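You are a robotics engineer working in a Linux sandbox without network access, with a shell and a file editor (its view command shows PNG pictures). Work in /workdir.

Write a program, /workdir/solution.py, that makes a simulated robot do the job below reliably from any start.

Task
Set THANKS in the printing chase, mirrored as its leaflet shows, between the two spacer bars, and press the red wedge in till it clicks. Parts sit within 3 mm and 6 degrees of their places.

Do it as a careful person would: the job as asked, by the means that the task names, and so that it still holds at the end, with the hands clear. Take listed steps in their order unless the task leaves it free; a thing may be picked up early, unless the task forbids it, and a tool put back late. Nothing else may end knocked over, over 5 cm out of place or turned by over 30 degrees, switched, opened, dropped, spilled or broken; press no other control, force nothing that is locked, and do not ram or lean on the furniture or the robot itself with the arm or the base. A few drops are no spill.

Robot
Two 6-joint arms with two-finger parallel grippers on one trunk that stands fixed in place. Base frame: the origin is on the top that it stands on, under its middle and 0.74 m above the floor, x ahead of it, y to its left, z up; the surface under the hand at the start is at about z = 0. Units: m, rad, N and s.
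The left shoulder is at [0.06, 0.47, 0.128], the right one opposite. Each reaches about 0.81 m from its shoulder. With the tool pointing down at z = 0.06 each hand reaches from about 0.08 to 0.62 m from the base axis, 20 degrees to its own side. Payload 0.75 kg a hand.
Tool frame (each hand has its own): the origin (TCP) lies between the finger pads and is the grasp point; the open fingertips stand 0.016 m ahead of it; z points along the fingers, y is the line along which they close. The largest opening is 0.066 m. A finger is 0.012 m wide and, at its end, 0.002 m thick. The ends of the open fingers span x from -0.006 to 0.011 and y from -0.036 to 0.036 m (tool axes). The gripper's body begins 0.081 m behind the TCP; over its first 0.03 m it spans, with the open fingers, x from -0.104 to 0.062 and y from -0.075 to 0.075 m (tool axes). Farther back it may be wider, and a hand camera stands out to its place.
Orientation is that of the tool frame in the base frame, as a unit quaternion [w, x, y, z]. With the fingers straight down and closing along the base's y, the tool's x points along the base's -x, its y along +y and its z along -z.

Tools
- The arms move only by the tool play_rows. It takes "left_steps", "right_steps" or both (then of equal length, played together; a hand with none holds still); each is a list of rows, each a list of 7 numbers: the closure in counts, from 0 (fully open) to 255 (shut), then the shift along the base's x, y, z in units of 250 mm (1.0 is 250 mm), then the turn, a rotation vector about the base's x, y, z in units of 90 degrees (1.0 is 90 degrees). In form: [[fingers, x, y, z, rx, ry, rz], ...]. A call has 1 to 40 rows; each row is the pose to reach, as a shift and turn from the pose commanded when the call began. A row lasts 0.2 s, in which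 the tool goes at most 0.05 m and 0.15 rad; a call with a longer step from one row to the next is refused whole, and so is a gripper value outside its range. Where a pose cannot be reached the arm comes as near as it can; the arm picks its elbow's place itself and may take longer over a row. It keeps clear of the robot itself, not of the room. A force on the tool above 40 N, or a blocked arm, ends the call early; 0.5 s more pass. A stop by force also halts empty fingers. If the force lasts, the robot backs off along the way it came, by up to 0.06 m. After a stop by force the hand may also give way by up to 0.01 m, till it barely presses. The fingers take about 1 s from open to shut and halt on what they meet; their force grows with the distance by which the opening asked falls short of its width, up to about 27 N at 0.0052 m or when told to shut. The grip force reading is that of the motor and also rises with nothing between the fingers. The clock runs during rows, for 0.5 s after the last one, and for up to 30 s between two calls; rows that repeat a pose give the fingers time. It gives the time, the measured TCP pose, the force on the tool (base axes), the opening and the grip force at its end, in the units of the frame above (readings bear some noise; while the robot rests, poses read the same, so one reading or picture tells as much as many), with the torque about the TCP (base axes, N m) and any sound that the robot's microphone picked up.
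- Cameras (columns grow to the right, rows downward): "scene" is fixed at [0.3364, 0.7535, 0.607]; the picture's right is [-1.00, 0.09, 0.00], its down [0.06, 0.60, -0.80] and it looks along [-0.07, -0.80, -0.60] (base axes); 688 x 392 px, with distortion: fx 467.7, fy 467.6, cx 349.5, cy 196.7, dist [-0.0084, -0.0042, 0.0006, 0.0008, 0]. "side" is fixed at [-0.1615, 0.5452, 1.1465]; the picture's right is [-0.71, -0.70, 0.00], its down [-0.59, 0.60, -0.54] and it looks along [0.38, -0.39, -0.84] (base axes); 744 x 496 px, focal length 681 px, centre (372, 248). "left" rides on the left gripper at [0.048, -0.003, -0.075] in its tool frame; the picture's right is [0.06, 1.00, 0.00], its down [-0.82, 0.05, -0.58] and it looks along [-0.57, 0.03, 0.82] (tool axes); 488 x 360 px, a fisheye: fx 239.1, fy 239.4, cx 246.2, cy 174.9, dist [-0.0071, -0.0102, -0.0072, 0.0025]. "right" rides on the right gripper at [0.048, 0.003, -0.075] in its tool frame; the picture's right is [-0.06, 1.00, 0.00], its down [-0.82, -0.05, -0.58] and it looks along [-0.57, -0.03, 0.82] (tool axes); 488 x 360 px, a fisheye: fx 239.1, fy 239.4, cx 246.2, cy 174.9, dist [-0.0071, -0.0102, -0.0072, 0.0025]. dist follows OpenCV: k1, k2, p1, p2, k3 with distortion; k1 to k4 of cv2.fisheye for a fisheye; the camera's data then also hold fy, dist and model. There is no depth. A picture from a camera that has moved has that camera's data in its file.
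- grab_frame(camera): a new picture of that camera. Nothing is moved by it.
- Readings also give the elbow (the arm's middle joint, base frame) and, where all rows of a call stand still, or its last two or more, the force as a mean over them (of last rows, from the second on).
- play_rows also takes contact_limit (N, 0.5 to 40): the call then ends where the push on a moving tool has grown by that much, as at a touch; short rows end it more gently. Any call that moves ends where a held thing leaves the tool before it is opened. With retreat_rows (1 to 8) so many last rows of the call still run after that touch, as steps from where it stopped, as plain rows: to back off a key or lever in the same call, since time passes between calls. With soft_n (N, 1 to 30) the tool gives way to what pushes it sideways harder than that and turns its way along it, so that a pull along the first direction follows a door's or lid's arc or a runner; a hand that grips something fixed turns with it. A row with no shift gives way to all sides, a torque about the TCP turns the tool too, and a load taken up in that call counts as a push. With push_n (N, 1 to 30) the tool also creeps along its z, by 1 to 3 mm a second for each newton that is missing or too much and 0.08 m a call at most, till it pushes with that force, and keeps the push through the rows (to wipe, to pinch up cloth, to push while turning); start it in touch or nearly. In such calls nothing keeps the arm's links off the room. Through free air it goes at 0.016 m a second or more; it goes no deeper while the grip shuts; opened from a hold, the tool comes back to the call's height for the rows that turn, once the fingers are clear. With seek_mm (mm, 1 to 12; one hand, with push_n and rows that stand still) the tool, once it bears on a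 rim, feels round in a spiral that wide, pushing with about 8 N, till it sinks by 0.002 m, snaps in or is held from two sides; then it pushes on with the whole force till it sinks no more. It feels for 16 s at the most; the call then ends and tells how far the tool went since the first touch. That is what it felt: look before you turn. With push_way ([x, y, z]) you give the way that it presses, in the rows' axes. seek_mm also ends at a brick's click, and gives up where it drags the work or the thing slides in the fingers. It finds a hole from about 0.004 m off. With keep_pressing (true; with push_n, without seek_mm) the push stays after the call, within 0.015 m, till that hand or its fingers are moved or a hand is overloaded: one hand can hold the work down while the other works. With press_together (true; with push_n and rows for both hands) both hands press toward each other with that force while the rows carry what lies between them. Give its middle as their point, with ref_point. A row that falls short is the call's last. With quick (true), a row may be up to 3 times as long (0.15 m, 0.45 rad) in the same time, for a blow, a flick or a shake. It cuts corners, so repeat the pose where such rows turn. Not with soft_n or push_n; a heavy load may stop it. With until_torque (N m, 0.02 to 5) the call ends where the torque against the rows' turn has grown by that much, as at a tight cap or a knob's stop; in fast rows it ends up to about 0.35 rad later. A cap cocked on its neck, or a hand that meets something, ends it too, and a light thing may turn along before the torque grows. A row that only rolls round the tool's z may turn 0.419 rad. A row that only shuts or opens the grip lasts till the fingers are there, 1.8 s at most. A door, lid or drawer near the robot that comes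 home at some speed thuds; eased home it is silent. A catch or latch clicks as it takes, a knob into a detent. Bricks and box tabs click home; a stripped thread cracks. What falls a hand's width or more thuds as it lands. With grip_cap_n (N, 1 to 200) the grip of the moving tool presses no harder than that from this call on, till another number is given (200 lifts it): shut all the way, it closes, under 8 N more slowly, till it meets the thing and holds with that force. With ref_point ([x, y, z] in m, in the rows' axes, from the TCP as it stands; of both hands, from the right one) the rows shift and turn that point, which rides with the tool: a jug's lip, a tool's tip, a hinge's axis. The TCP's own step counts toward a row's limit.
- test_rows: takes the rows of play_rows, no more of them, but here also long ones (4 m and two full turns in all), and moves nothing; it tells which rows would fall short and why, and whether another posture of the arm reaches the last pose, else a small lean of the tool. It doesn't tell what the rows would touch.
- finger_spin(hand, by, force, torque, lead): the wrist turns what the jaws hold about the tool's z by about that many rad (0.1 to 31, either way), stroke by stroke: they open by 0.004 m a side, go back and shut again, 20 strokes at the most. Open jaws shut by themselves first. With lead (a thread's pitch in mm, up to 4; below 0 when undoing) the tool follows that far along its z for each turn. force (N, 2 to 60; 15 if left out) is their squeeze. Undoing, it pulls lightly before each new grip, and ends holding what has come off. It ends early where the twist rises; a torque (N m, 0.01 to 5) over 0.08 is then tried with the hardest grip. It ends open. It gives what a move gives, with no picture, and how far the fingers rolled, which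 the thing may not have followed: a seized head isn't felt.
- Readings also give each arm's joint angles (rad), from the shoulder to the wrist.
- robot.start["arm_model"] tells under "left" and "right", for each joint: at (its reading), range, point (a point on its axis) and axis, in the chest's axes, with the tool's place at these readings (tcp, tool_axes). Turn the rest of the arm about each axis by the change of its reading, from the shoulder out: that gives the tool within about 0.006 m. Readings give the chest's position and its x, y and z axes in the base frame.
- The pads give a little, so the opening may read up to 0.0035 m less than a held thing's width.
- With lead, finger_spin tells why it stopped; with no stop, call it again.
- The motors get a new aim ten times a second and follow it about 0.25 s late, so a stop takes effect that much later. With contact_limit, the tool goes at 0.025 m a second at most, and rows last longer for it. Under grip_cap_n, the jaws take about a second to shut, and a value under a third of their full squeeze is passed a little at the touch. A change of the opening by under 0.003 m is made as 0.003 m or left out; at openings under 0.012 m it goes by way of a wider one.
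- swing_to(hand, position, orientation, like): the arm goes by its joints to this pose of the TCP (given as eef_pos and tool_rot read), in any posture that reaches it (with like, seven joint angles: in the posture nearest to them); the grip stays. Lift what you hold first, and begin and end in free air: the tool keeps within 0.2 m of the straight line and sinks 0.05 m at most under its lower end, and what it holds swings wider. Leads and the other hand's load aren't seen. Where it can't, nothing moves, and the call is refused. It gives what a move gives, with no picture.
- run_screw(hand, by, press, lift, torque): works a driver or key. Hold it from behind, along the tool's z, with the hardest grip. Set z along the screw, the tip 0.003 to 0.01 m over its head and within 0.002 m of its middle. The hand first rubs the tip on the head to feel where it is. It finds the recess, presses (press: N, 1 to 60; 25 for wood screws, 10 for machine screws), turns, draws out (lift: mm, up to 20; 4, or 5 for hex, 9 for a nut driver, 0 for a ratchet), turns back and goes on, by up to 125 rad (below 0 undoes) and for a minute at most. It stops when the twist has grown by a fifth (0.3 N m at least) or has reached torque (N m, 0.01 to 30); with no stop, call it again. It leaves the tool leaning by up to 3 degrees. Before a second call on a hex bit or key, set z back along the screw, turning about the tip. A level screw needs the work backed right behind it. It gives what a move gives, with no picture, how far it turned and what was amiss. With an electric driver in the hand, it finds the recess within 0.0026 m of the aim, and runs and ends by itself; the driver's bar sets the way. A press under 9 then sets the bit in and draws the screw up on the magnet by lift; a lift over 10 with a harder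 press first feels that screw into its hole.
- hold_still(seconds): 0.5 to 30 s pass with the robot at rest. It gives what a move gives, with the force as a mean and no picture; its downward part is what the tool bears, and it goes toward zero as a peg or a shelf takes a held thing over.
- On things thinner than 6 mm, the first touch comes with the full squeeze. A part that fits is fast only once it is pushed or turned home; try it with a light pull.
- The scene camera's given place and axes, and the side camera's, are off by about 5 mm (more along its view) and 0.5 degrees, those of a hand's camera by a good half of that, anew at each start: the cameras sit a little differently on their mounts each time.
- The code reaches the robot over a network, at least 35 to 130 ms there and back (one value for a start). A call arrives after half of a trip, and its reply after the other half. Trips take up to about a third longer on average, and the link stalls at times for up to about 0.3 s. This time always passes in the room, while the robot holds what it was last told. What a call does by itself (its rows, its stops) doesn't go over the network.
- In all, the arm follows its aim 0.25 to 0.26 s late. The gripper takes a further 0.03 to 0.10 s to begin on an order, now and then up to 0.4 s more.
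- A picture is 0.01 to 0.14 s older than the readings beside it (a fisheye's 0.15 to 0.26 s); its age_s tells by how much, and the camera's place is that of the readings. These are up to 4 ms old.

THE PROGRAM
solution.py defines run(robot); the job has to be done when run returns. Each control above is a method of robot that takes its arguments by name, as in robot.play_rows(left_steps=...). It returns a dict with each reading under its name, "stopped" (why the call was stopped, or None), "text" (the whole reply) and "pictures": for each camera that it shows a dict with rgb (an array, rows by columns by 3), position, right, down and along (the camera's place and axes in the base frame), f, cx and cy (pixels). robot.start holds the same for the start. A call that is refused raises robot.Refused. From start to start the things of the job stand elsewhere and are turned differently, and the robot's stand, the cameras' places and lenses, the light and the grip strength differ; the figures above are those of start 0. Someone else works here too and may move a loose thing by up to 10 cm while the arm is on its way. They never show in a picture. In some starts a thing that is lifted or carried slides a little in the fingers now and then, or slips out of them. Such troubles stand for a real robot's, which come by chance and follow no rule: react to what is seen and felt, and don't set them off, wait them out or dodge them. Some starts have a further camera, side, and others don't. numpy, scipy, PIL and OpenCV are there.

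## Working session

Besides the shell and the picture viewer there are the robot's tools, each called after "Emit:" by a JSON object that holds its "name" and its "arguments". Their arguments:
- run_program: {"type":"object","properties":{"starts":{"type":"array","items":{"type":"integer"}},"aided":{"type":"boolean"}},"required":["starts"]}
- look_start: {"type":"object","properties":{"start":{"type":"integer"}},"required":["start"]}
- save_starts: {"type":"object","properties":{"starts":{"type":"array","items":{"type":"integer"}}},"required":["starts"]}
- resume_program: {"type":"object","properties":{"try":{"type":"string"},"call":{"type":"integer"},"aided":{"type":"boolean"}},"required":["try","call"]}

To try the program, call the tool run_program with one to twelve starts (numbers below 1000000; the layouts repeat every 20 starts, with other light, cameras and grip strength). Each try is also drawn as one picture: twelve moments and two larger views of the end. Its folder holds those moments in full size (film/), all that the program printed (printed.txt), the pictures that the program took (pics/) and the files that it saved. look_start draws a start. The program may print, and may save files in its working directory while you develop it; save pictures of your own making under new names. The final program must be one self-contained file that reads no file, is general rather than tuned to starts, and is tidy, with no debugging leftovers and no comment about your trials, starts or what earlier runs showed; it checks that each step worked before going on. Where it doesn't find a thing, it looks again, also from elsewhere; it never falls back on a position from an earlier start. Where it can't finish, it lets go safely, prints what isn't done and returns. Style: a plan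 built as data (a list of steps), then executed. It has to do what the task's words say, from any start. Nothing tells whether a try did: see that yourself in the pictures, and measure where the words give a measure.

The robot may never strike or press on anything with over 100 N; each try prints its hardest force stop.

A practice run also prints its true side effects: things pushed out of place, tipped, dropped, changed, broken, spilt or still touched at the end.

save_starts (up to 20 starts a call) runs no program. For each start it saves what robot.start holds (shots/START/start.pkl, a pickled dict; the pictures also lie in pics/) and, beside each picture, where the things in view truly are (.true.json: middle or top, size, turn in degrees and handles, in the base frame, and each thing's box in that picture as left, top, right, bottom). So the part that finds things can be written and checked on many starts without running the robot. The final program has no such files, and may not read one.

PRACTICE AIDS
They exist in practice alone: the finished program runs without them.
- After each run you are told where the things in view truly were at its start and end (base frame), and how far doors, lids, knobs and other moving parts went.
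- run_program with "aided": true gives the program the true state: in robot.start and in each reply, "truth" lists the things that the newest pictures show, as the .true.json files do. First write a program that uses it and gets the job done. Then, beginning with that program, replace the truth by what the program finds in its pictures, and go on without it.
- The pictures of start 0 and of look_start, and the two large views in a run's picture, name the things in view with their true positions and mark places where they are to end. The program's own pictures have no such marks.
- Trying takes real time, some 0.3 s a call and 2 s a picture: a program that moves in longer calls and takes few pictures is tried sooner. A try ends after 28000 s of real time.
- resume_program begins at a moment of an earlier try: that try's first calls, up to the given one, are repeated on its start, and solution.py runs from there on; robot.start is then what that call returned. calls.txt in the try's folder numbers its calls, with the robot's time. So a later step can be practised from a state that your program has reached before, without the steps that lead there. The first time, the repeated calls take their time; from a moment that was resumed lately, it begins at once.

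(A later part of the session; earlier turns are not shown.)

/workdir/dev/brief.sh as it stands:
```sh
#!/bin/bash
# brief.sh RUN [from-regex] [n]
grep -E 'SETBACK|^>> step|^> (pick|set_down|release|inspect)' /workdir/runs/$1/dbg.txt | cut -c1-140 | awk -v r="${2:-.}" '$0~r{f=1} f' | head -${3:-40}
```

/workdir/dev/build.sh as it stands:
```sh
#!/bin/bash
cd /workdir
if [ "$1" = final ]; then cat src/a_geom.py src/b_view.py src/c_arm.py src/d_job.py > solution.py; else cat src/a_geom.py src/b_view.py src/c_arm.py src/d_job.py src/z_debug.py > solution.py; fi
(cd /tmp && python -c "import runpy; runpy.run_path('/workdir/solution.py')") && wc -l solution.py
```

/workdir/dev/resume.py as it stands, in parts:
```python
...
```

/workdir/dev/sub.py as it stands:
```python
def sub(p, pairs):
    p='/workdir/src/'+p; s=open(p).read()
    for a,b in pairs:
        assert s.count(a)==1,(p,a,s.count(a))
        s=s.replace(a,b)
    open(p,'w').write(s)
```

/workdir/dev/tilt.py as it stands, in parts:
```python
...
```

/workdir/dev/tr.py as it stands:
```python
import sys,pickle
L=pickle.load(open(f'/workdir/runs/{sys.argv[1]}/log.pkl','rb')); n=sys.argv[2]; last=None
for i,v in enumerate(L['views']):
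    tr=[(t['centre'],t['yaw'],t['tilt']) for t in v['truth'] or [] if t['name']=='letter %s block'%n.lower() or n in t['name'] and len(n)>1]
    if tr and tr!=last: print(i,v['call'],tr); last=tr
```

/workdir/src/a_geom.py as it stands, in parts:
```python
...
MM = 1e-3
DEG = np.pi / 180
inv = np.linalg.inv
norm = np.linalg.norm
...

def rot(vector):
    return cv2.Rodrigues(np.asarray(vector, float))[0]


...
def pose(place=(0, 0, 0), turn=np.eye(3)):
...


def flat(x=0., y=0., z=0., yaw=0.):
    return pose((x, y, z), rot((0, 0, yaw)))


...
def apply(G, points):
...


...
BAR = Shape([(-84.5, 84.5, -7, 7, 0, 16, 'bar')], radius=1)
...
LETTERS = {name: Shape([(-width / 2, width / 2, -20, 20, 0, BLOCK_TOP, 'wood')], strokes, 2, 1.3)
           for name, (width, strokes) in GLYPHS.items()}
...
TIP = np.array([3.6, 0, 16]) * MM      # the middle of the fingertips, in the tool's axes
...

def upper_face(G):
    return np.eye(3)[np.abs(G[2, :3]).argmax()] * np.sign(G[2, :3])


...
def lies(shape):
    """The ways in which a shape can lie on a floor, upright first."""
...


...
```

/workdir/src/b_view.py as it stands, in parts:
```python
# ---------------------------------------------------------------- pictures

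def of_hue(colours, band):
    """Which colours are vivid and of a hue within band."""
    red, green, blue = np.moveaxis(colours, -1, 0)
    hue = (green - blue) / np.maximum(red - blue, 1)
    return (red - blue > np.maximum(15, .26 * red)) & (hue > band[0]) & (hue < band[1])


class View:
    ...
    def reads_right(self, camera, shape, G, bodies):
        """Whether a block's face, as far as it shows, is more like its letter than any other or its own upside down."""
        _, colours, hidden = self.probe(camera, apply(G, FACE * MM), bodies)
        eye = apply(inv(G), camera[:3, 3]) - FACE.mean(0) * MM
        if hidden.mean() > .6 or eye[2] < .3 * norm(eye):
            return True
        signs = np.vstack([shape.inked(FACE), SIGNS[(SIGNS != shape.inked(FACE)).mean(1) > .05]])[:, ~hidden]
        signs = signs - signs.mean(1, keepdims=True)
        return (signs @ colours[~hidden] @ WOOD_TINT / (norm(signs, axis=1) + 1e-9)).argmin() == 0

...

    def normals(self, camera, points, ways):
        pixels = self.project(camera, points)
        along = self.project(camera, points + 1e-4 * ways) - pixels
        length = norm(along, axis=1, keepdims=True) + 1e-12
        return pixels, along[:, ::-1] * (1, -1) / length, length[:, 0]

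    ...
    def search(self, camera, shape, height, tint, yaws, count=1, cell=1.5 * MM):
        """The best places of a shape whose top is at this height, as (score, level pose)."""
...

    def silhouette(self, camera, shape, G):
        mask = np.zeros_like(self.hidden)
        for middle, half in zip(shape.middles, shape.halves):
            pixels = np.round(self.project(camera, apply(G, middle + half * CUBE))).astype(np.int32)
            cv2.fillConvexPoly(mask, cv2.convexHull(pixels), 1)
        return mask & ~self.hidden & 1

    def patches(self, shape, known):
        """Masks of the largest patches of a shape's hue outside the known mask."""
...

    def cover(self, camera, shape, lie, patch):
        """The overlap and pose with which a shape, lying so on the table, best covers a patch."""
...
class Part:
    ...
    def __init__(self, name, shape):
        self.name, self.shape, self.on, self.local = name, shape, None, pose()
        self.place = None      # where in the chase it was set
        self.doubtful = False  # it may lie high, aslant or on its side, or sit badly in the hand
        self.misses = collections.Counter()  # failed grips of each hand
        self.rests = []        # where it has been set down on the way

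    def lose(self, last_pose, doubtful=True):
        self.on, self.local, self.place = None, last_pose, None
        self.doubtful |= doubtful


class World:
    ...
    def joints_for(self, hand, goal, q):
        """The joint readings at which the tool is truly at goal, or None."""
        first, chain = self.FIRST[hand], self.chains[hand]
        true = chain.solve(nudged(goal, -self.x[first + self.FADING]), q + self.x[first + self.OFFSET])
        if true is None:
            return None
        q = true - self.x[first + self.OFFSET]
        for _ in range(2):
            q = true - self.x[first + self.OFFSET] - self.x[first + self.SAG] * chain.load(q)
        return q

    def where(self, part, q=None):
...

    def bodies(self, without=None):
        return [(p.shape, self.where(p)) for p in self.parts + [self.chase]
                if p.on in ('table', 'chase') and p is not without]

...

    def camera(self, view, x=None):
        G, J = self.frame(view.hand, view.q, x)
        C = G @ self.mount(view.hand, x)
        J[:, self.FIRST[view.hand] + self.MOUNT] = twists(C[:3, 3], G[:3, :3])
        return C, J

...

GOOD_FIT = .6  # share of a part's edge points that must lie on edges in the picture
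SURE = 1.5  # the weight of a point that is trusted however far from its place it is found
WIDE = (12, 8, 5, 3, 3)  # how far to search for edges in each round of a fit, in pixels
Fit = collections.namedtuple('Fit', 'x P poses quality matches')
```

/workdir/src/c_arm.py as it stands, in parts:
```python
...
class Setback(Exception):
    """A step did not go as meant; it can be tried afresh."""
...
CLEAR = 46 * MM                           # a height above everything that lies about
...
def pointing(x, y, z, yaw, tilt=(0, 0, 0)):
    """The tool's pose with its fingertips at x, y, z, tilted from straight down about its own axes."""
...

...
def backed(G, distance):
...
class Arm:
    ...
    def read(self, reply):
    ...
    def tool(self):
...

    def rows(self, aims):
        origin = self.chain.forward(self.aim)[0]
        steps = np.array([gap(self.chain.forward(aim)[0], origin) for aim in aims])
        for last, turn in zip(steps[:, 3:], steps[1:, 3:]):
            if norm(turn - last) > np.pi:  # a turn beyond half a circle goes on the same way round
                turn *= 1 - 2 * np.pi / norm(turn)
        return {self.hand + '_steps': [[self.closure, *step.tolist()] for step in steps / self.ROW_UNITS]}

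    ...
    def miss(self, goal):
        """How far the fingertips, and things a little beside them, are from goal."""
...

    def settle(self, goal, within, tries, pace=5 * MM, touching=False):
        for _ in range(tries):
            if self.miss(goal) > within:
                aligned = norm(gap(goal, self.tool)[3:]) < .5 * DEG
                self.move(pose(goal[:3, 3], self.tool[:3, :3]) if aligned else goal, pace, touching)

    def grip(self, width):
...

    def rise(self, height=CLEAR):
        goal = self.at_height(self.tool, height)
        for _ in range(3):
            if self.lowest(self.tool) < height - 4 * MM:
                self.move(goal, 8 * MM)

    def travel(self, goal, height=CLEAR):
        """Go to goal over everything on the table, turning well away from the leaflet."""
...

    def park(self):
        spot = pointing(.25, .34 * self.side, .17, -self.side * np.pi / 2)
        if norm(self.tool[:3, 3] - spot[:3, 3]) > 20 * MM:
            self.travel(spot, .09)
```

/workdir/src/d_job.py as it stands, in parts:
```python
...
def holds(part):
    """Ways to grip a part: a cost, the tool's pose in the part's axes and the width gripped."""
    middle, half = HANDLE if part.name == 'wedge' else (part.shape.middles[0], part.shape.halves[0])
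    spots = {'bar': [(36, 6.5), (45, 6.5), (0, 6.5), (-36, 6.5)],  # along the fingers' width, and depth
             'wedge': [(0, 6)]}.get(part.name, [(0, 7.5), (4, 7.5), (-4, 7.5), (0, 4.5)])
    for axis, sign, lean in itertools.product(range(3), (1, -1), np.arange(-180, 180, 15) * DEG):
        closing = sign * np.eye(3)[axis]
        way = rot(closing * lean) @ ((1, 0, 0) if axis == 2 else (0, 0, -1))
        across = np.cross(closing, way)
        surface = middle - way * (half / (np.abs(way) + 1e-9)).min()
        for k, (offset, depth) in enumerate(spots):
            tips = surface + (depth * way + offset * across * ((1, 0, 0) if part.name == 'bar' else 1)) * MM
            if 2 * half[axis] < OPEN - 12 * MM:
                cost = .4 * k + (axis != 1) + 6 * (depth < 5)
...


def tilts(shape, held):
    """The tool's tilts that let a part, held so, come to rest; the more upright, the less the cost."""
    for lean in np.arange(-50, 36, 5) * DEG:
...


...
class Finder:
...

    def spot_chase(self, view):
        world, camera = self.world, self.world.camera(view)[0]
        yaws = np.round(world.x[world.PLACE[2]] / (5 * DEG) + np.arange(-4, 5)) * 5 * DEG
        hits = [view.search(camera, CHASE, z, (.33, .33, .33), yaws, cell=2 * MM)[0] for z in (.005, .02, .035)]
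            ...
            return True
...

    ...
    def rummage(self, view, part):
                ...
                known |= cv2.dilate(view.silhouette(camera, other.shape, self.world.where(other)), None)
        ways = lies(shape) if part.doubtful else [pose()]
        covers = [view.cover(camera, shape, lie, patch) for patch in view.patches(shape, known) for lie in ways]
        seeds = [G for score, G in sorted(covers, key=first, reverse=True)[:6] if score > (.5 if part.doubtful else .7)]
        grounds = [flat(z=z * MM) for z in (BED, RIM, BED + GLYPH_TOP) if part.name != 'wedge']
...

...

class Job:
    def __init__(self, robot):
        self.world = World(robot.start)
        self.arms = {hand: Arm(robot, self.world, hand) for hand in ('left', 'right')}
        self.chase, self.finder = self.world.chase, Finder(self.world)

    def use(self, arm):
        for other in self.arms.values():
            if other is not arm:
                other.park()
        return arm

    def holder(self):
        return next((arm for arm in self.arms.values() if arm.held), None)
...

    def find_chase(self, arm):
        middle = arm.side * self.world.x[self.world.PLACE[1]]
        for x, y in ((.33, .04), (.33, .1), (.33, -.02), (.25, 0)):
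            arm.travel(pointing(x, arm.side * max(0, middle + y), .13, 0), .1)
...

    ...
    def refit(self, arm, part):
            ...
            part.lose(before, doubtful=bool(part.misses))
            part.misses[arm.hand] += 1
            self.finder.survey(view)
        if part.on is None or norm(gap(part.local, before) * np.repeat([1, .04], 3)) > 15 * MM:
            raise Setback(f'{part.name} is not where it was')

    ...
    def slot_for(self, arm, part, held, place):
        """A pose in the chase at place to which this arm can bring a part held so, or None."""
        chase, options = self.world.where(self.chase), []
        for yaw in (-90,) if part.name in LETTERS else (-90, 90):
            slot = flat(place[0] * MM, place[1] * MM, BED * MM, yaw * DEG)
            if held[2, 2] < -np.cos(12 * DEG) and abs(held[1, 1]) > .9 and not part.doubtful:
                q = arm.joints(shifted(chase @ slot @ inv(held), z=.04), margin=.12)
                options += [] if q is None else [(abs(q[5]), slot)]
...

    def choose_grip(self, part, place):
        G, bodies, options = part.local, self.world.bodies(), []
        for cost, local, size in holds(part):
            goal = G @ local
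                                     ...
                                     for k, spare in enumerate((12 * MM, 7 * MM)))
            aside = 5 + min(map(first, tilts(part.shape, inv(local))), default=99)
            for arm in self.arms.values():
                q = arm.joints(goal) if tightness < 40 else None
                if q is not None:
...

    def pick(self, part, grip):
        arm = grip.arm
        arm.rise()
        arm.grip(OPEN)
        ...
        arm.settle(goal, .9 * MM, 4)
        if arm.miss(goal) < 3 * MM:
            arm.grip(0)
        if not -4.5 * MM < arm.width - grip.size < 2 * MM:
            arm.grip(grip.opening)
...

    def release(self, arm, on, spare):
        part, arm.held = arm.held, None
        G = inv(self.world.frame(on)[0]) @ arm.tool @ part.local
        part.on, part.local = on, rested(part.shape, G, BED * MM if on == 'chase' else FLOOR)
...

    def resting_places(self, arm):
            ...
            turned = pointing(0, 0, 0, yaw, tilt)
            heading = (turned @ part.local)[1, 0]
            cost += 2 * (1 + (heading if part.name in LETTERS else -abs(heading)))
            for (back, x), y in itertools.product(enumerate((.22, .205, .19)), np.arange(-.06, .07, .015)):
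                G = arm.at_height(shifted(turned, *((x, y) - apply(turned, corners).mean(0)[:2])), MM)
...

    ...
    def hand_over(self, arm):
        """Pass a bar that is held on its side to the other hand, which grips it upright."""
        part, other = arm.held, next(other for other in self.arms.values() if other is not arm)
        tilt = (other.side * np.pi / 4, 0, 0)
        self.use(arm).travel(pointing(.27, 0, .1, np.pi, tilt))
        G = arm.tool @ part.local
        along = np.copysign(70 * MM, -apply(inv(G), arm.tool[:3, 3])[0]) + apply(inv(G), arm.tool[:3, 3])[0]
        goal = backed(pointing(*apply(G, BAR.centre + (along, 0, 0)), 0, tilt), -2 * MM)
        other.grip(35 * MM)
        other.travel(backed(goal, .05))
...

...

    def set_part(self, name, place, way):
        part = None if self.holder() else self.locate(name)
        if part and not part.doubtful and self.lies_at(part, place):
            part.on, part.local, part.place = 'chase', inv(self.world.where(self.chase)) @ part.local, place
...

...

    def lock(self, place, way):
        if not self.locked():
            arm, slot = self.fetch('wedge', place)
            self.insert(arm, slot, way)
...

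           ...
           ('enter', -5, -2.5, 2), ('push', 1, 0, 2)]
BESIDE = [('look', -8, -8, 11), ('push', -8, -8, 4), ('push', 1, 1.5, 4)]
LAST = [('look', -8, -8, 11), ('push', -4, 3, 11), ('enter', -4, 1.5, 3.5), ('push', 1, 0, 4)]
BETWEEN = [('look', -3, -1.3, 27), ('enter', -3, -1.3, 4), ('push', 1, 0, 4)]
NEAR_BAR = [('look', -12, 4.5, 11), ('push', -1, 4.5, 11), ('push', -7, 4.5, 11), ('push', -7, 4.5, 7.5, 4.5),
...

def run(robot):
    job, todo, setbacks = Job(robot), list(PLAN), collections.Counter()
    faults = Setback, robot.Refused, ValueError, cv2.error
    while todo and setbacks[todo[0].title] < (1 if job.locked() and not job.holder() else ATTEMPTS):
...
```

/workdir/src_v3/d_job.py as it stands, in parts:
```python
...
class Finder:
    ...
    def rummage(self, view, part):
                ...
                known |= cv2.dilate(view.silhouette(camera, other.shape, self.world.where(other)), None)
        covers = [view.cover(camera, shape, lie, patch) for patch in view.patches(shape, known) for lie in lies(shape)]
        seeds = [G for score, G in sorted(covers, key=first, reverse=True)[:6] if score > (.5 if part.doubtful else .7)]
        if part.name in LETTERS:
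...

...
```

```bash
cd /workdir && dev/brief.sh 035_start14 'step 6' 130 | grep -v '^> set_down\|^>> step' | awk '{printf "%s\n",$0}' | cut -c1-125 | head -90; python dev/tr.py 035_start14 K | awk '{printf "%s | ",$0} NR%3==0{print ""}' | sed 's/\[(\[//g; s/)\]//g' | head -30
```

```text
> pick ('K', '(263.8 215.9 6.4 y-88.1 t0.0)', 'left', '(3.6 0.0 29.5 y180.0 t0.0)', 0.052, 5.2)
> release (-117.6 104.0 1.8 y-89.9 t0.4)
> pick ('K', '(221.3 13.9 3.0 y-89.8 t0.0)', 'right', '(-3.6 0.0 29.5 y0.0 t0.0)', 0.052, 0.1)
!! SETBACK-INJECT drop K
!! SETBACK K slipped out of the right hand
> pick ('K', '(218.4 -5.9 24.3 y141.7 t0.0)', 'left', '(0.0 11.1 -11.4 y90.0 t45.0)', 0.044, 35.1)
> release (-123.7 150.8 26.9 y-89.2 t74.7)
> pick ('K', '(215.8 60.6 23.0 y-89.1 t90.0)', 'right', '(-3.6 28.5 10.5 y0.0 t90.0)', 0.033, 31.1)
!! SETBACK-INJECT drop K
!! SETBACK K slipped out of the right hand
> pick ('K', '(219.4 59.6 22.2 y86.0 t90.0)', 'right', '(3.6 -28.5 10.5 y180.0 t90.0)', 0.033, 31.0)
> release (-147.8 104.4 21.3 y-90.1 t89.4)
> pick ('K', '(192.9 14.8 23.0 y-90.1 t90.0)', 'left', '(0.0 -23.7 28.4 y-90.0 t60.0)', 0.044, 8.8)
> release (-118.0 111.4 9.8 y179.4 t26.2)
> pick ('K', '(222.3 16.9 3.0 y179.5 t0.0)', 'left', '(-3.6 0.0 29.5 y0.0 t0.0)', 0.052, 5.4)
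> release (-120.8 103.9 1.5 y-89.6 t1.0)
> pick ('K', '(219.4 14.2 3.0 y-89.5 t0.0)', 'right', '(-3.6 0.0 29.5 y0.0 t0.0)', 0.052, 0.1)
!! SETBACK-INJECT drop K
!! SETBACK K slipped out of the right hand
> pick ('K', '(247.6 -2.1 12.4 y-116.6 t40.1)', 'left', '(-14.0 0.0 29.6 y180.0 t45.0)', 0.052, 6.3)
!! SETBACK K is not where it was
> pick ('K', '(255.8 -6.9 20.7 y-92.1 t89.9)', 'right', '(-3.6 28.5 10.5 y0.0 t90.0)', 0.033, 31.1)
> release (-123.5 121.3 19.8 y-91.3 t90.0)
> pick ('K', '(217.2 31.5 23.0 y-91.2 t90.0)', 'right', '(-3.6 28.5 10.5 y0.0 t90.0)', 0.033, 31.1)
> release (-124.6 136.1 21.2 y-91.0 t89.9)
> pick ('K', '(216.0 46.4 23.0 y-91.0 t90.0)', 'right', '(-3.6 28.5 10.5 y0.0 t90.0)', 0.033, 31.1)
> release (-122.4 151.7 22.3 y-90.7 t89.7)
> pick ('K', '(218.3 62.1 23.0 y-90.7 t90.0)', 'right', '(-3.6 28.5 10.5 y0.0 t90.0)', 0.033, 31.1)
> release (-125.6 105.9 21.6 y-91.0 t89.3)
> pick ('K', '(215.3 16.5 23.0 y-91.0 t90.0)', 'right', '(-3.6 28.5 10.5 y0.0 t90.0)', 0.033, 31.1)
> release (-124.9 121.8 22.3 y-91.0 t89.8)
> pick ('K', '(216.0 32.3 23.0 y-91.0 t90.0)', 'right', '(-3.6 28.5 10.5 y0.0 t90.0)', 0.033, 31.1)
> release (-122.8 135.9 21.2 y-91.1 t89.3)
> pick ('K', '(218.2 46.4 23.0 y-91.2 t90.0)', 'right', '(-3.6 28.5 10.5 y0.0 t90.0)', 0.033, 31.1)
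> release (-123.5 150.0 20.1 y-91.5 t89.4)
> pick ('K', '(217.4 60.3 23.0 y-91.5 t90.0)', 'right', '(-3.6 28.5 10.5 y0.0 t90.0)', 0.033, 31.1)
> release (-108.2 105.6 20.5 y-90.5 t89.6)
!! SETBACK K could not be taken the right way
> pick ('K', '(232.8 16.0 23.0 y-90.5 t90.0)', 'right', '(-3.6 28.5 10.5 y0.0 t90.0)', 0.033, 31.1)
> release (-125.2 104.7 21.1 y-90.7 t89.2)
> pick ('K', '(215.9 15.2 23.0 y-90.7 t90.0)', 'right', '(-3.6 28.5 10.5 y0.0 t90.0)', 0.033, 31.1)
> release (-108.4 90.4 22.9 y-90.8 t89.6)
> pick ('K', '(232.7 1.0 23.0 y-90.8 t90.0)', 'right', '(-3.6 28.5 10.5 y0.0 t90.0)', 0.033, 31.1)
> release (-125.4 121.5 20.6 y-91.1 t89.8)
> pick ('K', '(215.7 32.0 23.0 y-91.1 t90.0)', 'right', '(-3.6 28.5 10.5 y0.0 t90.0)', 0.033, 31.1)
> release (-122.6 134.8 22.5 y-91.6 t89.5)
> pick ('K', '(218.6 45.8 23.0 y-91.6 t90.0)', 'right', '(-3.6 28.5 10.5 y0.0 t90.0)', 0.033, 31.1)
> release (-107.7 138.6 31.9 y-91.2 t89.5)
> pick ('K', '(233.3 49.1 23.0 y-91.2 t90.0)', 'right', '(-3.6 28.5 10.5 y0.0 t90.0)', 0.033, 31.1)
!! SETBACK K is not where it was
> pick ('K', '(210.4 24.7 21.9 y6.6 t79.1)', 'left', '(24.6 0.0 14.1 y0.0 t90.0)', 0.052, 30.3)
!! SETBACK K is not where it was
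> pick ('K', '(232.6 23.3 18.0 y-7.3 t89.9)', 'left', '(24.6 0.0 6.9 y180.0 t90.0)', 0.052, 30.3)
!! SETBACK K is not where it was
> pick ('K', '(233.1 23.6 17.9 y-177.7 t89.5)', 'left', '(-24.6 0.0 6.9 y0.0 t90.0)', 0.052, 32.3)
!! SETBACK-INJECT drop K
!! SETBACK K slipped out of the left hand
> pick ('K', '(214.4 45.3 1.9 y-96.5 t0.0)', 'right', '(-3.6 0.0 29.5 y0.0 t0.0)', 0.052, 2.0)
> release (8.8 44.1 14.2 y-89.8 t0.9)
> pick ('N', '(392.3 157.1 5.2 y-158.0 t0.0)', 'left', '(-3.6 0.0 29.5 y0.0 t0.0)', 0.052, 5.3)
> release (-120.6 103.1 1.4 y-89.8 t0.3)
> pick ('N', '(219.6 13.7 3.0 y-89.8 t0.0)', 'right', '(-3.6 0.0 29.5 y0.0 t0.0)', 0.052, 0.1)
> release (10.3 14.9 13.7 y-89.7 t0.8)
> pick ('A', '(405.9 214.4 5.7 y-88.8 t0.0)', 'left', '(3.6 0.0 29.5 y180.0 t0.0)', 0.052, 5.3)
> release (-118.6 102.4 1.1 y-89.9 t0.2)
> pick ('A', '(221.4 13.2 3.0 y-89.8 t0.0)', 'right', '(-3.6 0.0 29.5 y0.0 t0.0)', 0.052, 0.1)
> release (9.4 -13.6 13.6 y-90.1 t0.3)
> pick ('H', '(398.4 92.7 6.8 y179.2 t0.0)', 'left', '(-3.6 0.0 29.5 y0.0 t0.0)', 0.052, 5.2)
> release (-120.3 103.8 1.1 y-90.0 t0.3)
> pick ('H', '(219.8 14.6 3.0 y-90.0 t0.0)', 'right', '(-3.6 0.0 29.5 y0.0 t0.0)', 0.052, 0.1)
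> release (8.9 -44.2 13.2 y-90.1 t0.9)
> pick ('T', '(206.8 -42.9 2.0 y-127.1 t0.1)', 'right', '(-3.6 0.0 29.5 y0.0 t0.0)', 0.052, 0.1)
> release (9.1 -72.8 13.8 y-89.5 t0.7)
> pick ('bar', '(349.4 -296.2 1.4 y3.7 t0.0)', 'right', '(-32.4 0.0 25.5 y180.0 t0.0)', 0.026, 0.2)
> release (-24.3 -2.1 14.5 y90.6 t1.1)
> inspect 
> pick ('wedge', '(349.8 -347.8 2.8 y3.5 t0.0)', 'right', '(3.6 0.0 44.0 y180.0 t0.0)', 0.026, 0.1)
> release (-33.2 1.5 12.7 y91.0 t1.4)
> inspect 
0 4 0.269, 0.221, 0.016], -87.0, 0 | 33 131 0.223, 0.017, 0.057], -90.0, 1 | 34 142 0.222, 0.014, 0.012], -90.0, 0 | 
36 157 0.22, -0.005, 0.012], -38.0, 180 | 39 179 0.204, 0.061, 0.066], 90.0, 100 | 40 214 0.206, 0.061, 0.02], 93.0, 90 | 
42 231 0.209, 0.06, 0.02], 87.0, 90 | 45 269 0.204, 0.013, 0.069], -90.0, 89 | 46 281 0.205, 0.013, 0.02], -90.0, 90 | 
48 308 0.222, 0.017, 0.061], 179.0, 16 | 49 318 0.224, 0.017, 0.012], 174.0, 0 | 51 330 0.22, 0.014, 0.058], -90.0, 1 | 
52 341 0.22, 0.014, 0.012], -90.0, 0 | 54 357 0.244, -0.007, 0.02], -93.0, 90 | 58 409 0.204, 0.028, 0.068], -90.0, 90 | 
59 445 0.205, 0.029, 0.02], -90.0, 90 | 61 458 0.204, 0.043, 0.069], -90.0, 90 | 62 494 0.204, 0.045, 0.02], -90.0, 90 | 
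64 508 0.208, 0.059, 0.069], -91.0, 90 | 65 544 0.205, 0.06, 0.02], -90.0, 90 | 67 560 0.202, 0.015, 0.065], -90.0, 91 | 
68 594 0.203, 0.015, 0.02], -90.0, 90 | 70 608 0.204, 0.029, 0.069], -90.0, 90 | 71 644 0.204, 0.03, 0.02], -90.0, 90 | 
73 658 0.206, 0.042, 0.067], -90.0, 90 | 74 694 0.206, 0.044, 0.02], -91.0, 90 | 76 709 0.207, 0.058, 0.069], -91.0, 90 | 
77 745 0.205, 0.058, 0.02], -91.0, 90 | 79 762 0.22, 0.015, 0.069], -90.0, 90 | 80 795 0.221, 0.014, 0.02], -90.0, 90 | 
82 806 0.203, 0.014, 0.068], -89.0, 90 | 83 840 0.204, 0.013, 0.02], -90.0, 90 | 85 851 0.221, 0.0, 0.069], -90.0, 90 | 
86 882 0.22, 0.001, 0.02], -89.0, 90 | 88 894 0.205, 0.029, 0.067], -90.0, 90 | 89 930 0.203, 0.03, 0.02], -90.0, 90 | 
91 944 0.206, 0.043, 0.066], -90.0, 90 | 92 980 0.206, 0.046, 0.02], -91.0, 90 | 94 994 0.22, 0.044, 0.068], -90.0, 90 | 
95 1029 0.222, 0.024, 0.016], 26.0, 90 | 101 1109 0.22, 0.028, 0.063], 121.0, 90 | 102 1116 0.216, 0.044, 0.012], -97.0, 0 | 
105 1136 0.343, -0.049, 0.058], -90.0, 0 | 106 1139 0.343, -0.052, 0.034], -90.0, 0 | 107 1147 0.347, -0.046, 0.024], -89.0, 0 | 
115 1200 0.347, -0.044, 0.024], -90.0, 0 | 123 1254 0.348, -0.044, 0.024], -90.0, 0 | 149 1413 0.351, -0.044, 0.024], -90.0, 0 | 
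```

```bash
cd /workdir && cat > /tmp/e.py <<'EOF'
exec(open('/workdir/dev/sub.py').read())
sub('d_job.py',[('''        ways = lies(shape) if part.doubtful else [pose()]
        covers = [view.cover(camera, shape, lie, patch) for patch in view.patches(shape, known) for lie in ways]
''','''        covers = [view.cover(camera, shape, lie, patch) for patch in view.patches(shape, known) for lie in lies(shape)]
'''),
('''            heading = (turned @ part.local)[1, 0]
            cost += 2 * (1 + (heading if part.name in LETTERS else -abs(heading)))
''','''            _, (along, _, sideways), (_, _, up), _ = (turned @ part.local)[:, :3]
            if abs(up) < .7:  # a part on its side can be righted best if it faces one of the arms
                cost += 6 * (1 - abs(sideways))
            else:
                cost += 2 * (1 + (along if part.name in LETTERS else -abs(along)))
'''),
('''(0, 6.5), (-36, 6.5)],  # along the fingers' width, and depth
''','''(0, 6.5), (-36, 6.5), (72, 6.5), (-72, 6.5)],
'''),
('''    spots = {'bar': [(36, 6.5)''','''    # Where the fingertips may be put: how far off the middle, and how deep.
    spots = {'bar': [(36, 6.5)'''),
('''            if held[2, 2] < -np.cos(12 * DEG) and abs(held[1, 1]) > .9 and not part.doubtful:
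''','''            if square and abs(held[0, 3]) < 60 * MM and not part.doubtful:
'''),
('''        chase, options = self.world.where(self.chase), []
        for yaw in (-90,)''','''        chase, options = self.world.where(self.chase), []
        square = held[2, 2] < -np.cos(12 * DEG) and abs(held[1, 1]) > .9
        for yaw in (-90,)'''),
('''            aside = 5 + min(map(first, tilts(part.shape, inv(local))), default=99)
''','''            aside = 5 + min(map(first, tilts(part.shape, inv(local))), default=99)
            cost += sum(5 for failed in part.fumbles if same_grip(goal, failed))
'''),
('''        if arm.miss(goal) < 3 * MM:
            arm.grip(0)
''','''        for _ in range(2):
            if arm.miss(goal) < 3 * MM and arm.width > grip.size:
                arm.grip(0)
'''),
('''            part.misses[arm.hand] += 1
            raise Setback(f'{part.name} was missed')
''','''            part.misses[arm.hand] += 1
            part.fumbles.append(goal)
            raise Setback(f'{part.name} was missed')
'''),
('''def tilts(shape, held):''','''def same_grip(A, B):
    """Whether two poses of the tool put the fingertips in about the same places."""
    return norm(apply(A, TIP) - apply(B, TIP)) < 12 * MM and abs(A[:3, 1] @ B[:3, 1]) > .9


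def tilts(shape, held):'''),
("('push', -8, -8, 4), ('push', 1, 1.5, 4)]","('push', -8, -8, 4), ('push', -2.5, 1.5, 4)]"),
("('enter', -4, 1.5, 3.5), ('push', 1, 0, 4)]","('enter', -4, 1.5, 3.5), ('push', -2.5, 0, 4)]"),
("('enter', -3, -1.3, 4), ('push', 1, 0, 4)]","('enter', -3, -1.3, 4)]"),
])
sub('b_view.py',[('''        self.rests = []        # where it has been set down on the way
''','''        self.fumbles = []      # the tool's poses in failed grips
        self.rests = []        # where it has been set down on the way
''')])
EOF
python /tmp/e.py; for r in 18 28; do grep -E 'SETBACK' runs/035_start$r/dbg.txt; done; NOT=' v[0-9]' ALL=1 W=210 dev/ctx.sh 035_start28 'T did not go in' 16 1 | sed 's/chase \[.*//; s/s b(.*a b/a b/'
```

```text
!! SETBACK-INJECT drop A
!! SETBACK-INJECT drop A
!! SETBACK not seen in place: A
!! SETBACK-INJECT drop H
!! SETBACK T is not where it was
!! SETBACK-INJECT drop T
!! SETBACK T slipped out of the right hand
!! SETBACK bar slipped out of the right hand
!! SETBACK bar did not go in
!! SETBACK-INJECT drop K
!! SETBACK K slipped out of the left hand
!! SETBACK-INJECT drop K
!! SETBACK K slipped out of the left hand
!! SETBACK-INJECT drop H
!! SETBACK H slipped out of the right hand
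!! SETBACK-INJECT drop T
!! SETBACK T did not go in
!! SETBACK wedge was not found
> insert ('T', 'right')
 T: a b(7 -14 24 y-90 t0) h b(4 -49 24 y-90 t0) t b(2 -76 61 y-90 t1) spa(38 0 20 y90 t0) 
 c397 mv r 13 (344.4 -163.5 78.6 y-90.2 t0.9) err [-0.54 2.45 2.46] [0.54 -0.23 0. ] F [5.2 7.4 -1.4] w 38.7 HELD T d [-2 1 0] tilt 1 est 1
 T: a b(7 -14 24 y-90 t0) h b(4 -49 24 y-90 t0) t b(3 -79 34 y-90 t1) spa(38 0 20 y90 t0) 
 c399 mv r 6 (344.9 -166.1 51.7 y-90.4 t0.8) err [1.05 0.45 -0.06] [0.14 0.14 -0.16] F [0.4 1.8 2.9] w 38.7 HELD T d [-2 -1 0] tilt 1 est 0
!! SETBACK-INJECT drop T
 T: a b(7 -14 24 y-90 t0) h b(4 -48 24 y-90 t0) t b(2 -77 30 y-90 t15) spa(38 0 20 y90 t0) 
 T: a b(7 -14 24 y-90 t0) h b(4 -47 24 y-90 t0) t b(4 -76 30 y-90 t17) spa(38 0 20 y90 t0) 
 c402 still 255 {} w 38.7 (345.9 -156.2 47.7 y-89.9 t0.6) [-2.3 -3.5 0.5]
 c402 mv r 5 (345.9 -156.2 47.7 y-89.9 t0.6) err [-2.09 -1.13 -3.2 ] [-0.23 0.47 0.02] F [-2.3 -3.5 0.5] w 38.7 HELD T d [-2 -7 -1] tilt 17 est 1
 T: a b(7 -14 24 y-90 t0) h b(4 -47 24 y-90 t0) t b(4 -77 30 y-90 t17) spa(38 0 20 y90 t0) 
 c403 mv r 2 (346.0 -157.2 48.4 y-89.8 t0.6) err [-1.97 -2.14 -2.55] [-0.47 0.4 0.11] F [0.6 -0.4 -3.6] w 38.7 HELD T d [-2 -7 -2] tilt 17 est 1
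 T: a b(7 -14 24 y-90 t0) h b(5 -46 24 y-90 t0) t b(5 -75 29 y-90 t16) spa(38 0 20 y90 t0) 
 c404 mv r 2 (347.3 -155.2 47.5 y-89.9 t0.6) err [-0.7 1.33 4.12] [0.09 0.29 0.01] F [-1.6 -0.1 8.8] w 38.7 HELD T d [-2 -7 -2] tilt 16 est 0
 T: a b(7 -14 24 y-90 t0) h b(5 -45 24 y-90 t0) t b(5 -75 29 y-90 t16) spa(38 0 20 y90 t0) 
 c405 mv r 2 (347.4 -155.0 47.4 y-89.8 t0.5) err [-0.6 1.54 3.96] [-0.03 -0.32 0.07] F [-1.6 0.6 7.9] w 38.7 HELD T d [-2 -7 -2] tilt 16 est 0
!! SETBACK T did not go in
>> step 10 set T call 406
```

```bash
cd /workdir && grep '>> step 6' runs/035_start14/dbg.txt | head; python dev/resume.py 035_start21 11 3
```

```text
>> step 6 set K call 118
>> step 6 set K call 154
>> step 6 set K call 226
>> step 6 set K call 354
>> step 6 set K call 370
>> step 6 set K call 767
>> step 6 set K call 1029
>> step 6 set K call 1037
>> step 6 set K call 1067
>> step 6 set K call 1111
1678 solution.py
call 301
```

Emit:
{"name": "resume_program", "arguments": {"try": "035_start21", "call": 301, "aided": true}}

```text
start 21: the program ran to its end; ended at 801 s after 133 calls; force stops 0; side effects: none; picture: runs/036_start21/film.png
truly, at the start (base frame, m): letter s block middle [0.335, 0.308, 0.016], turned -107.0 degrees; letter k block middle [0.278, 0.333, 0.016], turned -97.0 degrees; letter n block middle [0.326, 0.253, 0.016], turned -106.0 degrees; letter a block middle [0.42, 0.252, 0.016], turned -176.0 degrees; letter h block middle [0.397, 0.18, 0.016], turned -92.0 degrees; letter t block middle [0.196, 0.059, 0.012], turned -158.0 degrees; spacer bar middle [0.338, -0.161, 0.012], turned -3.0 degrees; spacer bar middle [0.336, -0.207, 0.012], turned -3.0 degrees; locking wedge middle [0.333, -0.255, 0.021], turned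 -3.0 degrees; letter r block middle [0.34, 0.199, 0.016], turned -94.0 degrees; type tray middle [0.34, 0.26, 0.006], turned -90.0 degrees; letter e block middle [0.269, 0.26, 0.016], turned -94.0 degrees; printing chase middle [0.34, 0.01, 0.01], turned -90.0 degrees; spacer tray middle [0.335, -0.209, 0.006], turned -93.0 degrees; type leaflet middle [0.6, 0.036, 0.133], turned -82.0 degrees; folded cream t-shirt middle [0.305, -0.455, 0.031], turned -89.0 degrees
truly, at the end (base frame, m): letter s block middle [0.35, 0.084, 0.024], turned -90.0 degrees; letter k block middle [0.351, 0.055, 0.024], turned -90.0 degrees; letter n block middle [0.351, 0.024, 0.024], turned -90.0 degrees; letter a block middle [0.351, -0.005, 0.024], turned -90.0 degrees; letter h block middle [0.351, -0.035, 0.024], turned -90.0 degrees; letter t block middle [0.351, -0.063, 0.024], turned -90.0 degrees; spacer bar middle [0.378, 0.01, 0.02], turned 90.0 degrees; spacer bar middle [0.324, 0.011, 0.02], turned -90.0 degrees; locking wedge middle [0.306, 0.01, 0.029], turned 90.0 degrees; letter e block middle [0.269, 0.26, 0.016], turned -94.0 degrees; folded cream t-shirt middle [0.305, -0.455, 0.031], turned -89.0 degrees; type tray middle [0.34, 0.26, 0.006], turned -90.0 degrees; folded cream t-shirt middle [0.315, -0.451, 0.01], turned -91.0 degrees; letter r block middle [0.34, 0.199, 0.016], turned -94.0 degrees; spacer tray middle [0.336, -0.212, 0.006], turned -92.0 degrees; printing chase middle [0.34, 0.01, 0.01], turned -90.0 degrees
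Done.
```

```bash
cd /workdir && dev/brief.sh 036_start21 . 30; grep -E '^   c[0-9]+ mv' runs/036_start21/dbg.txt | awk '{for(i=1;i<=NF;i++) if($i=="F"){print $0; break}}' | python -c "
import sys,re
for l in sys.stdin:
    f=[float(x) for x in re.search(r'F \[([^]]*)\]',l).group(1).split()]
    if f[2]>9: print(l[:150].rstrip())"; python dev/resume.py 035_start14 6 4
```

```text
>> step 11 set the near bar call 301
> pick ('bar', '(319.6 -109.1 0.6 y1.3 t0.1)', 'right', '(-68.4 0.0 25.5 y180.0 t0.0)', 0.026, 22.9)
> set_down 
> release (-110.5 -11.9 10.1 y-91.0 t6.0)
> pick ('bar', '(222.6 -1.4 3.0 y-90.3 t0.0)', 'left', '(-32.4 0.0 25.5 y180.0 t0.0)', 0.026, 0.1)
> release (-24.5 1.4 15.4 y-90.5 t0.1)
>> step 12 check the loose forme call 388
> inspect 
>> step 13 press the wedge in call 393
> pick ('wedge', '(328.3 -254.5 4.8 y-3.2 t0.1)', 'right', '(3.6 0.0 44.0 y180.0 t0.0)', 0.026, 0.2)
> release (-34.2 1.1 14.4 y90.7 t1.3)
>> step 14 check the locked forme call 429
> inspect 
1678 solution.py
call 370
```

Emit:
{"name": "resume_program", "arguments": {"try": "035_start14", "call": 370, "aided": true}}

```text
start 14: the program ran to its end; ended at 1275 s after 400 calls; force stops 0; side effects: none; picture: runs/037_start14/film.png
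truly, at the start (base frame, m): letter s block middle [0.34, 0.221, 0.016], turned -92.0 degrees; letter k block middle [0.269, 0.221, 0.016], turned -87.0 degrees; letter n block middle [0.398, 0.164, 0.016], turned 22.0 degrees; letter a block middle [0.411, 0.221, 0.016], turned -88.0 degrees; letter h block middle [0.401, 0.091, 0.016], turned 179.0 degrees; letter t block middle [0.213, -0.037, 0.012], turned -133.0 degrees; spacer bar middle [0.346, -0.254, 0.012], turned 4.0 degrees; spacer bar middle [0.349, -0.3, 0.012], turned 4.0 degrees; locking wedge middle [0.352, -0.348, 0.021], turned 4.0 degrees; letter r block middle [0.34, 0.099, 0.016], turned -94.0 degrees; printing chase middle [0.34, -0.09, 0.01], turned -90.0 degrees; letter e block middle [0.269, 0.16, 0.016], turned -94.0 degrees; type tray middle [0.34, 0.16, 0.006], turned -90.0 degrees; spacer tray middle [0.349, -0.302, 0.006], turned -86.0 degrees; type leaflet middle [0.601, -0.079, 0.133], turned -95.0 degrees; folded cream t-shirt middle [0.305, -0.555, 0.031], turned -89.0 degrees
truly, at the end (base frame, m): letter s block middle [0.351, -0.016, 0.024], turned -90.0 degrees; letter k block middle [0.351, -0.044, 0.024], turned -90.0 degrees; letter n block middle [0.351, -0.075, 0.024], turned 90.0 degrees; letter a block middle [0.351, -0.104, 0.024], turned -90.0 degrees; letter h block middle [0.351, -0.134, 0.024], turned -90.0 degrees; letter t block middle [0.351, -0.162, 0.024], turned -90.0 degrees; spacer bar middle [0.378, -0.089, 0.02], turned 90.0 degrees; spacer bar middle [0.324, -0.09, 0.02], turned 90.0 degrees; locking wedge middle [0.306, -0.09, 0.029], turned 90.0 degrees; spacer tray middle [0.349, -0.302, 0.006], turned -86.0 degrees; letter e block middle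 [0.269, 0.16, 0.016], turned -94.0 degrees; type tray middle [0.34, 0.16, 0.006], turned -90.0 degrees; folded cream t-shirt middle [0.305, -0.555, 0.031], turned -89.0 degrees; folded cream t-shirt middle [0.315, -0.551, 0.01], turned -91.0 degrees; letter r block middle [0.34, 0.099, 0.016], turned -94.0 degrees; printing chase middle [0.34, -0.09, 0.01], turned -90.0 degrees
Done.
```

```bash
cd /workdir && dev/brief.sh 037_start14 . 16; python dev/tilt.py 036; grep '^> release' runs/037_start14/dbg.txt | tail -12
```

```text
>> step 6 set K call 370
> pick ('K', '(255.8 -6.9 20.7 y-92.1 t89.9)', 'right', '(-3.6 28.5 10.5 y0.0 t90.0)', 0.033, 33.1)
> set_down 
> release (-120.2 93.0 23.0 y179.2 t89.9)
> pick ('K', '(220.2 3.3 23.0 y179.3 t90.0)', 'left', '(0.0 23.7 28.4 y90.0 t60.0)', 0.044, 11.2)
> set_down 
> release (-136.6 156.3 10.9 y-0.1 t27.5)
> pick ('K', '(203.4 61.6 3.0 y0.1 t0.0)', 'left', '(3.6 0.0 29.5 y180.0 t0.0)', 0.052, 7.4)
> set_down 
> release (-134.3 107.3 4.0 y-90.4 t9.5)
> pick ('K', '(205.6 15.8 3.0 y-90.2 t0.0)', 'right', '(-3.6 0.0 29.5 y0.0 t0.0)', 0.052, 2.1)
> release (7.7 45.6 14.4 y-90.0 t0.1)
>> step 7 set N call 497
> pick ('N', '(392.3 157.1 5.2 y-158.0 t0.0)', 'left', '(-3.6 0.0 29.5 y0.0 t0.0)', 0.052, 5.3)
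> set_down 
> release (-120.4 103.1 1.2 y-90.0 t0.8)
036_start21 11/locate:20 11/insert:0
> release (-136.6 156.3 10.9 y-0.1 t27.5)
> release (-134.3 107.3 4.0 y-90.4 t9.5)
> release (7.7 45.6 14.4 y-90.0 t0.1)
> release (-120.4 103.1 1.2 y-90.0 t0.8)
> release (8.3 15.0 13.7 y-89.7 t0.3)
> release (-120.0 101.3 1.2 y-90.1 t0.6)
> release (7.6 -13.5 14.5 y-89.9 t0.6)
> release (-121.8 104.6 1.9 y-90.4 t0.6)
> release (7.9 -42.8 14.8 y-90.0 t0.2)
> release (8.2 -71.3 14.4 y-90.2 t0.3)
> release (-25.0 -2.1 14.5 y90.4 t0.9)
> release (-34.0 0.9 13.3 y90.8 t1.0)
```

```bash
cd /workdir && rm -rf src_v4 && cp -r src src_v4 && cat > /tmp/e.py <<'EOF'
exec(open('/workdir/dev/sub.py').read())
sub('a_geom.py',[
('''def rot(vector):
''','''def rot(vector):
    """The matrix of a rotation vector."""
'''),
('''def flat(x=0., y=0., z=0., yaw=0.):
''','''def flat(x=0., y=0., z=0., yaw=0.):
    """A level pose."""
'''),
('''def upper_face(G):
''','''def upper_face(G):
    """The axis of a shape at G that points most nearly up."""
'''),
])
sub('b_view.py',[
('''        """Whether a block's face, as far as it shows, is more like its letter than any other or its own upside down."""
''','''        """Whether a block's face, as far as it shows, is most like its own letter, the right way up."""
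'''),
('''    def normals(self, camera, points, ways):
''','''    def normals(self, camera, points, ways):
        """The pixels of points on edges, the edges' normals there and how long the edges show."""
'''),
('''    def silhouette(self, camera, shape, G):
''','''    def silhouette(self, camera, shape, G):
        """The mask of a shape at pose G."""
'''),
('''    def lose(self, last_pose, doubtful=True):
''','''    def lose(self, last_pose, doubtful=True):
        """Note that the part has to be looked for, first near its last pose."""
'''),
('''    def bodies(self, without=None):
''','''    def bodies(self, without=None):
        """What is known to lie about, as (shape, pose)."""
'''),
('''    def camera(self, view, x=None):
''','''    def camera(self, view, x=None):
        """The true pose of a picture's camera, and its motion with the state."""
'''),
('''GOOD_FIT = .6  # share of a part's edge points that must lie on edges in the picture
SURE = 1.5  # the weight of a point that is trusted however far from its place it is found
WIDE = (12, 8, 5, 3, 3)  # how far to search for edges in each round of a fit, in pixels
Fit = collections.namedtuple('Fit', 'x P poses quality matches')

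''',''),
('''# ---------------------------------------------------------------- pictures

''','''# ---------------------------------------------------------------- pictures

GOOD_FIT = .6            # share of a part's edge points that must lie on edges in the picture
SURE = 1.5               # the weight of a point that is trusted however far from its place it is found
WIDE = (12, 8, 5, 3, 3)  # how far to search for edges in each round of a fit, in pixels
Fit = collections.namedtuple('Fit', 'x P poses quality matches')


'''),
])
sub('c_arm.py',[
('''    def rows(self, aims):
''','''    def rows(self, aims):
        """Joint aims as the rows of a call."""
'''),
('''    def settle(self, goal, within, tries, pace=5 * MM, touching=False):
''','''    def settle(self, goal, within, tries, pace=5 * MM, touching=False):
        """Move to goal again and again, till the hand is near enough."""
'''),
('''    def rise(self, height=CLEAR):
''','''    def rise(self, height=CLEAR):
        """Go straight up till the hand and its load are at least this high."""
'''),
('''    def park(self):
''','''    def park(self):
        """Wait high up at the side, out of the other arm's way."""
'''),
])
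sub('d_job.py',[
('''    def spot_chase(self, view):
''','''    def spot_chase(self, view):
        """Find the chase anywhere in a picture; gives whether it shows."""
'''),
('''class Job:
''','''class Job:
    """The steps of the job, and the looking and handling that they share."""

'''),
('''    def use(self, arm):
''','''    def use(self, arm):
        """Park the other arm, so that this one has room."""
'''),
('''    def find_chase(self, arm):
''','''    def find_chase(self, arm):
        """Look for the chase from one place after another."""
'''),
('''    def choose_grip(self, part, place):
''','''    def choose_grip(self, part, place):
        """The best grip within reach: one with room for the fingers, that leads to place if any does."""
'''),
('''    def pick(self, part, grip):
''','''    def pick(self, part, grip):
        """Measure a part twice on the way down, grip it, check its width and lift it."""
'''),
('''    def release(self, arm, on, spare):
''','''    def release(self, arm, on, spare):
        """Let go on the table or in the chase, opening by spare only till the fingers are clear."""
'''),
('''        part, other = arm.held, next(other for other in self.arms.values() if other is not arm)
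        tilt = (other.side * np.pi / 4, 0, 0)
        self.use(arm).travel(pointing(.27, 0, .1, np.pi, tilt))
        G = arm.tool @ part.local
        along = np.copysign(70 * MM, -apply(inv(G), arm.tool[:3, 3])[0]) + apply(inv(G), arm.tool[:3, 3])[0]
        goal = backed(pointing(*apply(G, BAR.centre + (along, 0, 0)), 0, tilt), -2 * MM)
''','''        part, other = arm.held, self.other(arm)
        tilt = (other.side * np.pi / 4, 0, 0)
        self.use(arm).travel(pointing(.27, 0, .1, np.pi, tilt))
        G, gripped = arm.tool @ part.local, inv(part.local)[0, 3]
        free = BAR.centre + (gripped - np.copysign(70 * MM, gripped), 0, 0)
        goal = backed(pointing(*apply(G, free), 0, tilt), -2 * MM)
'''),
('''    def use(self, arm):
        """Park the other arm, so that this one has room."""
        for other in self.arms.values():
            if other is not arm:
                other.park()
        return arm
''','''    def other(self, arm):
        return self.arms['right' if arm.hand == 'left' else 'left']

    def use(self, arm):
        """Park the other arm, so that this one has room."""
        self.other(arm).park()
        return arm
'''),
('''    def set_part(self, name, place, way):
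''','''    def set_part(self, name, place, way):
        """Bring a part to its place in the chase by this way, and see that it lies there."""
'''),
('''    def lock(self, place, way):
''','''    def lock(self, place, way):
        """Put the wedge in by this way and press it till it clicks."""
'''),
('''def run(robot):
''','''def run(robot):
    """Carry out the plan; after a setback, go on with all steps whose result no longer holds."""
'''),
])
EOF
python /tmp/e.py; dev/build.sh final; awk 'length>120{print FILENAME": "FNR": "length}' solution.py; python -m pyflakes solution.py 2>&1 | head; python -m pycodestyle --max-line-length=120 solution.py 2>&1 | head; grep -n -B3 -A3 '^# ------' solution.py | grep -c '^'; sed -n '/^Step = /,$p' solution.py
```

```text
1562 solution.py
python3.13: No module named pyflakes
python3.13: No module named pycodestyle
71
Step = collections.namedtuple('Step', 'title action arguments')
PLAN = [
    Step('calibrate the left arm', Job.calibrate, ['left']),
    Step('look over the type', Job.look_over, [SPOTS[:3]]),
    Step('calibrate the right arm', Job.calibrate, ['right']),
    Step('look over the spacers', Job.look_over, [SPOTS[3:6]]),
    Step('set the far bar', Job.set_part, ['bar', (FAR - 7, 0), FAR_BAR]),
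    *[Step(f'set {name}', Job.set_part, [name, letter_place(name), LAST if name == WORD[-1] else BESIDE])
      for name in WORD],
    Step('set the near bar', Job.set_part, ['bar', (FAR - 61, 0), NEAR_BAR]),
    Step('check the loose forme', Job.inspect, []),
    Step('press the wedge in', Job.lock, [(FAR - 78, 0), LOCKING]),
    Step('check the locked forme', Job.inspect, []),
]
ATTEMPTS = 12  # setbacks that a step may have


def run(robot):
    """Carry out the plan; after a setback, go on with all steps whose result no longer holds."""
    job, todo, setbacks = Job(robot), list(PLAN), collections.Counter()
    faults = Setback, robot.Refused, ValueError, cv2.error
    while todo and setbacks[todo[0].title] < (1 if job.locked() and not job.holder() else ATTEMPTS):
        try:
            todo[0].action(job, *todo[0].arguments)
            todo.pop(0)
        except faults as setback:
            print(f'{todo[0].title}: {setback}')
            setbacks[todo[0].title] += 1
            todo = [step for step in PLAN if step in todo or step.action is Job.inspect and not job.locked()
                    or step.action is Job.set_part and not job.filled(step.arguments[1])]
    for _ in range(3):
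        try:
            job.withdraw()
            break
        except faults as setback:
            print(f'withdraw: {setback}')
    print('Not done: ' + '; '.join(step.title for step in todo) if todo else 'Done.')
```

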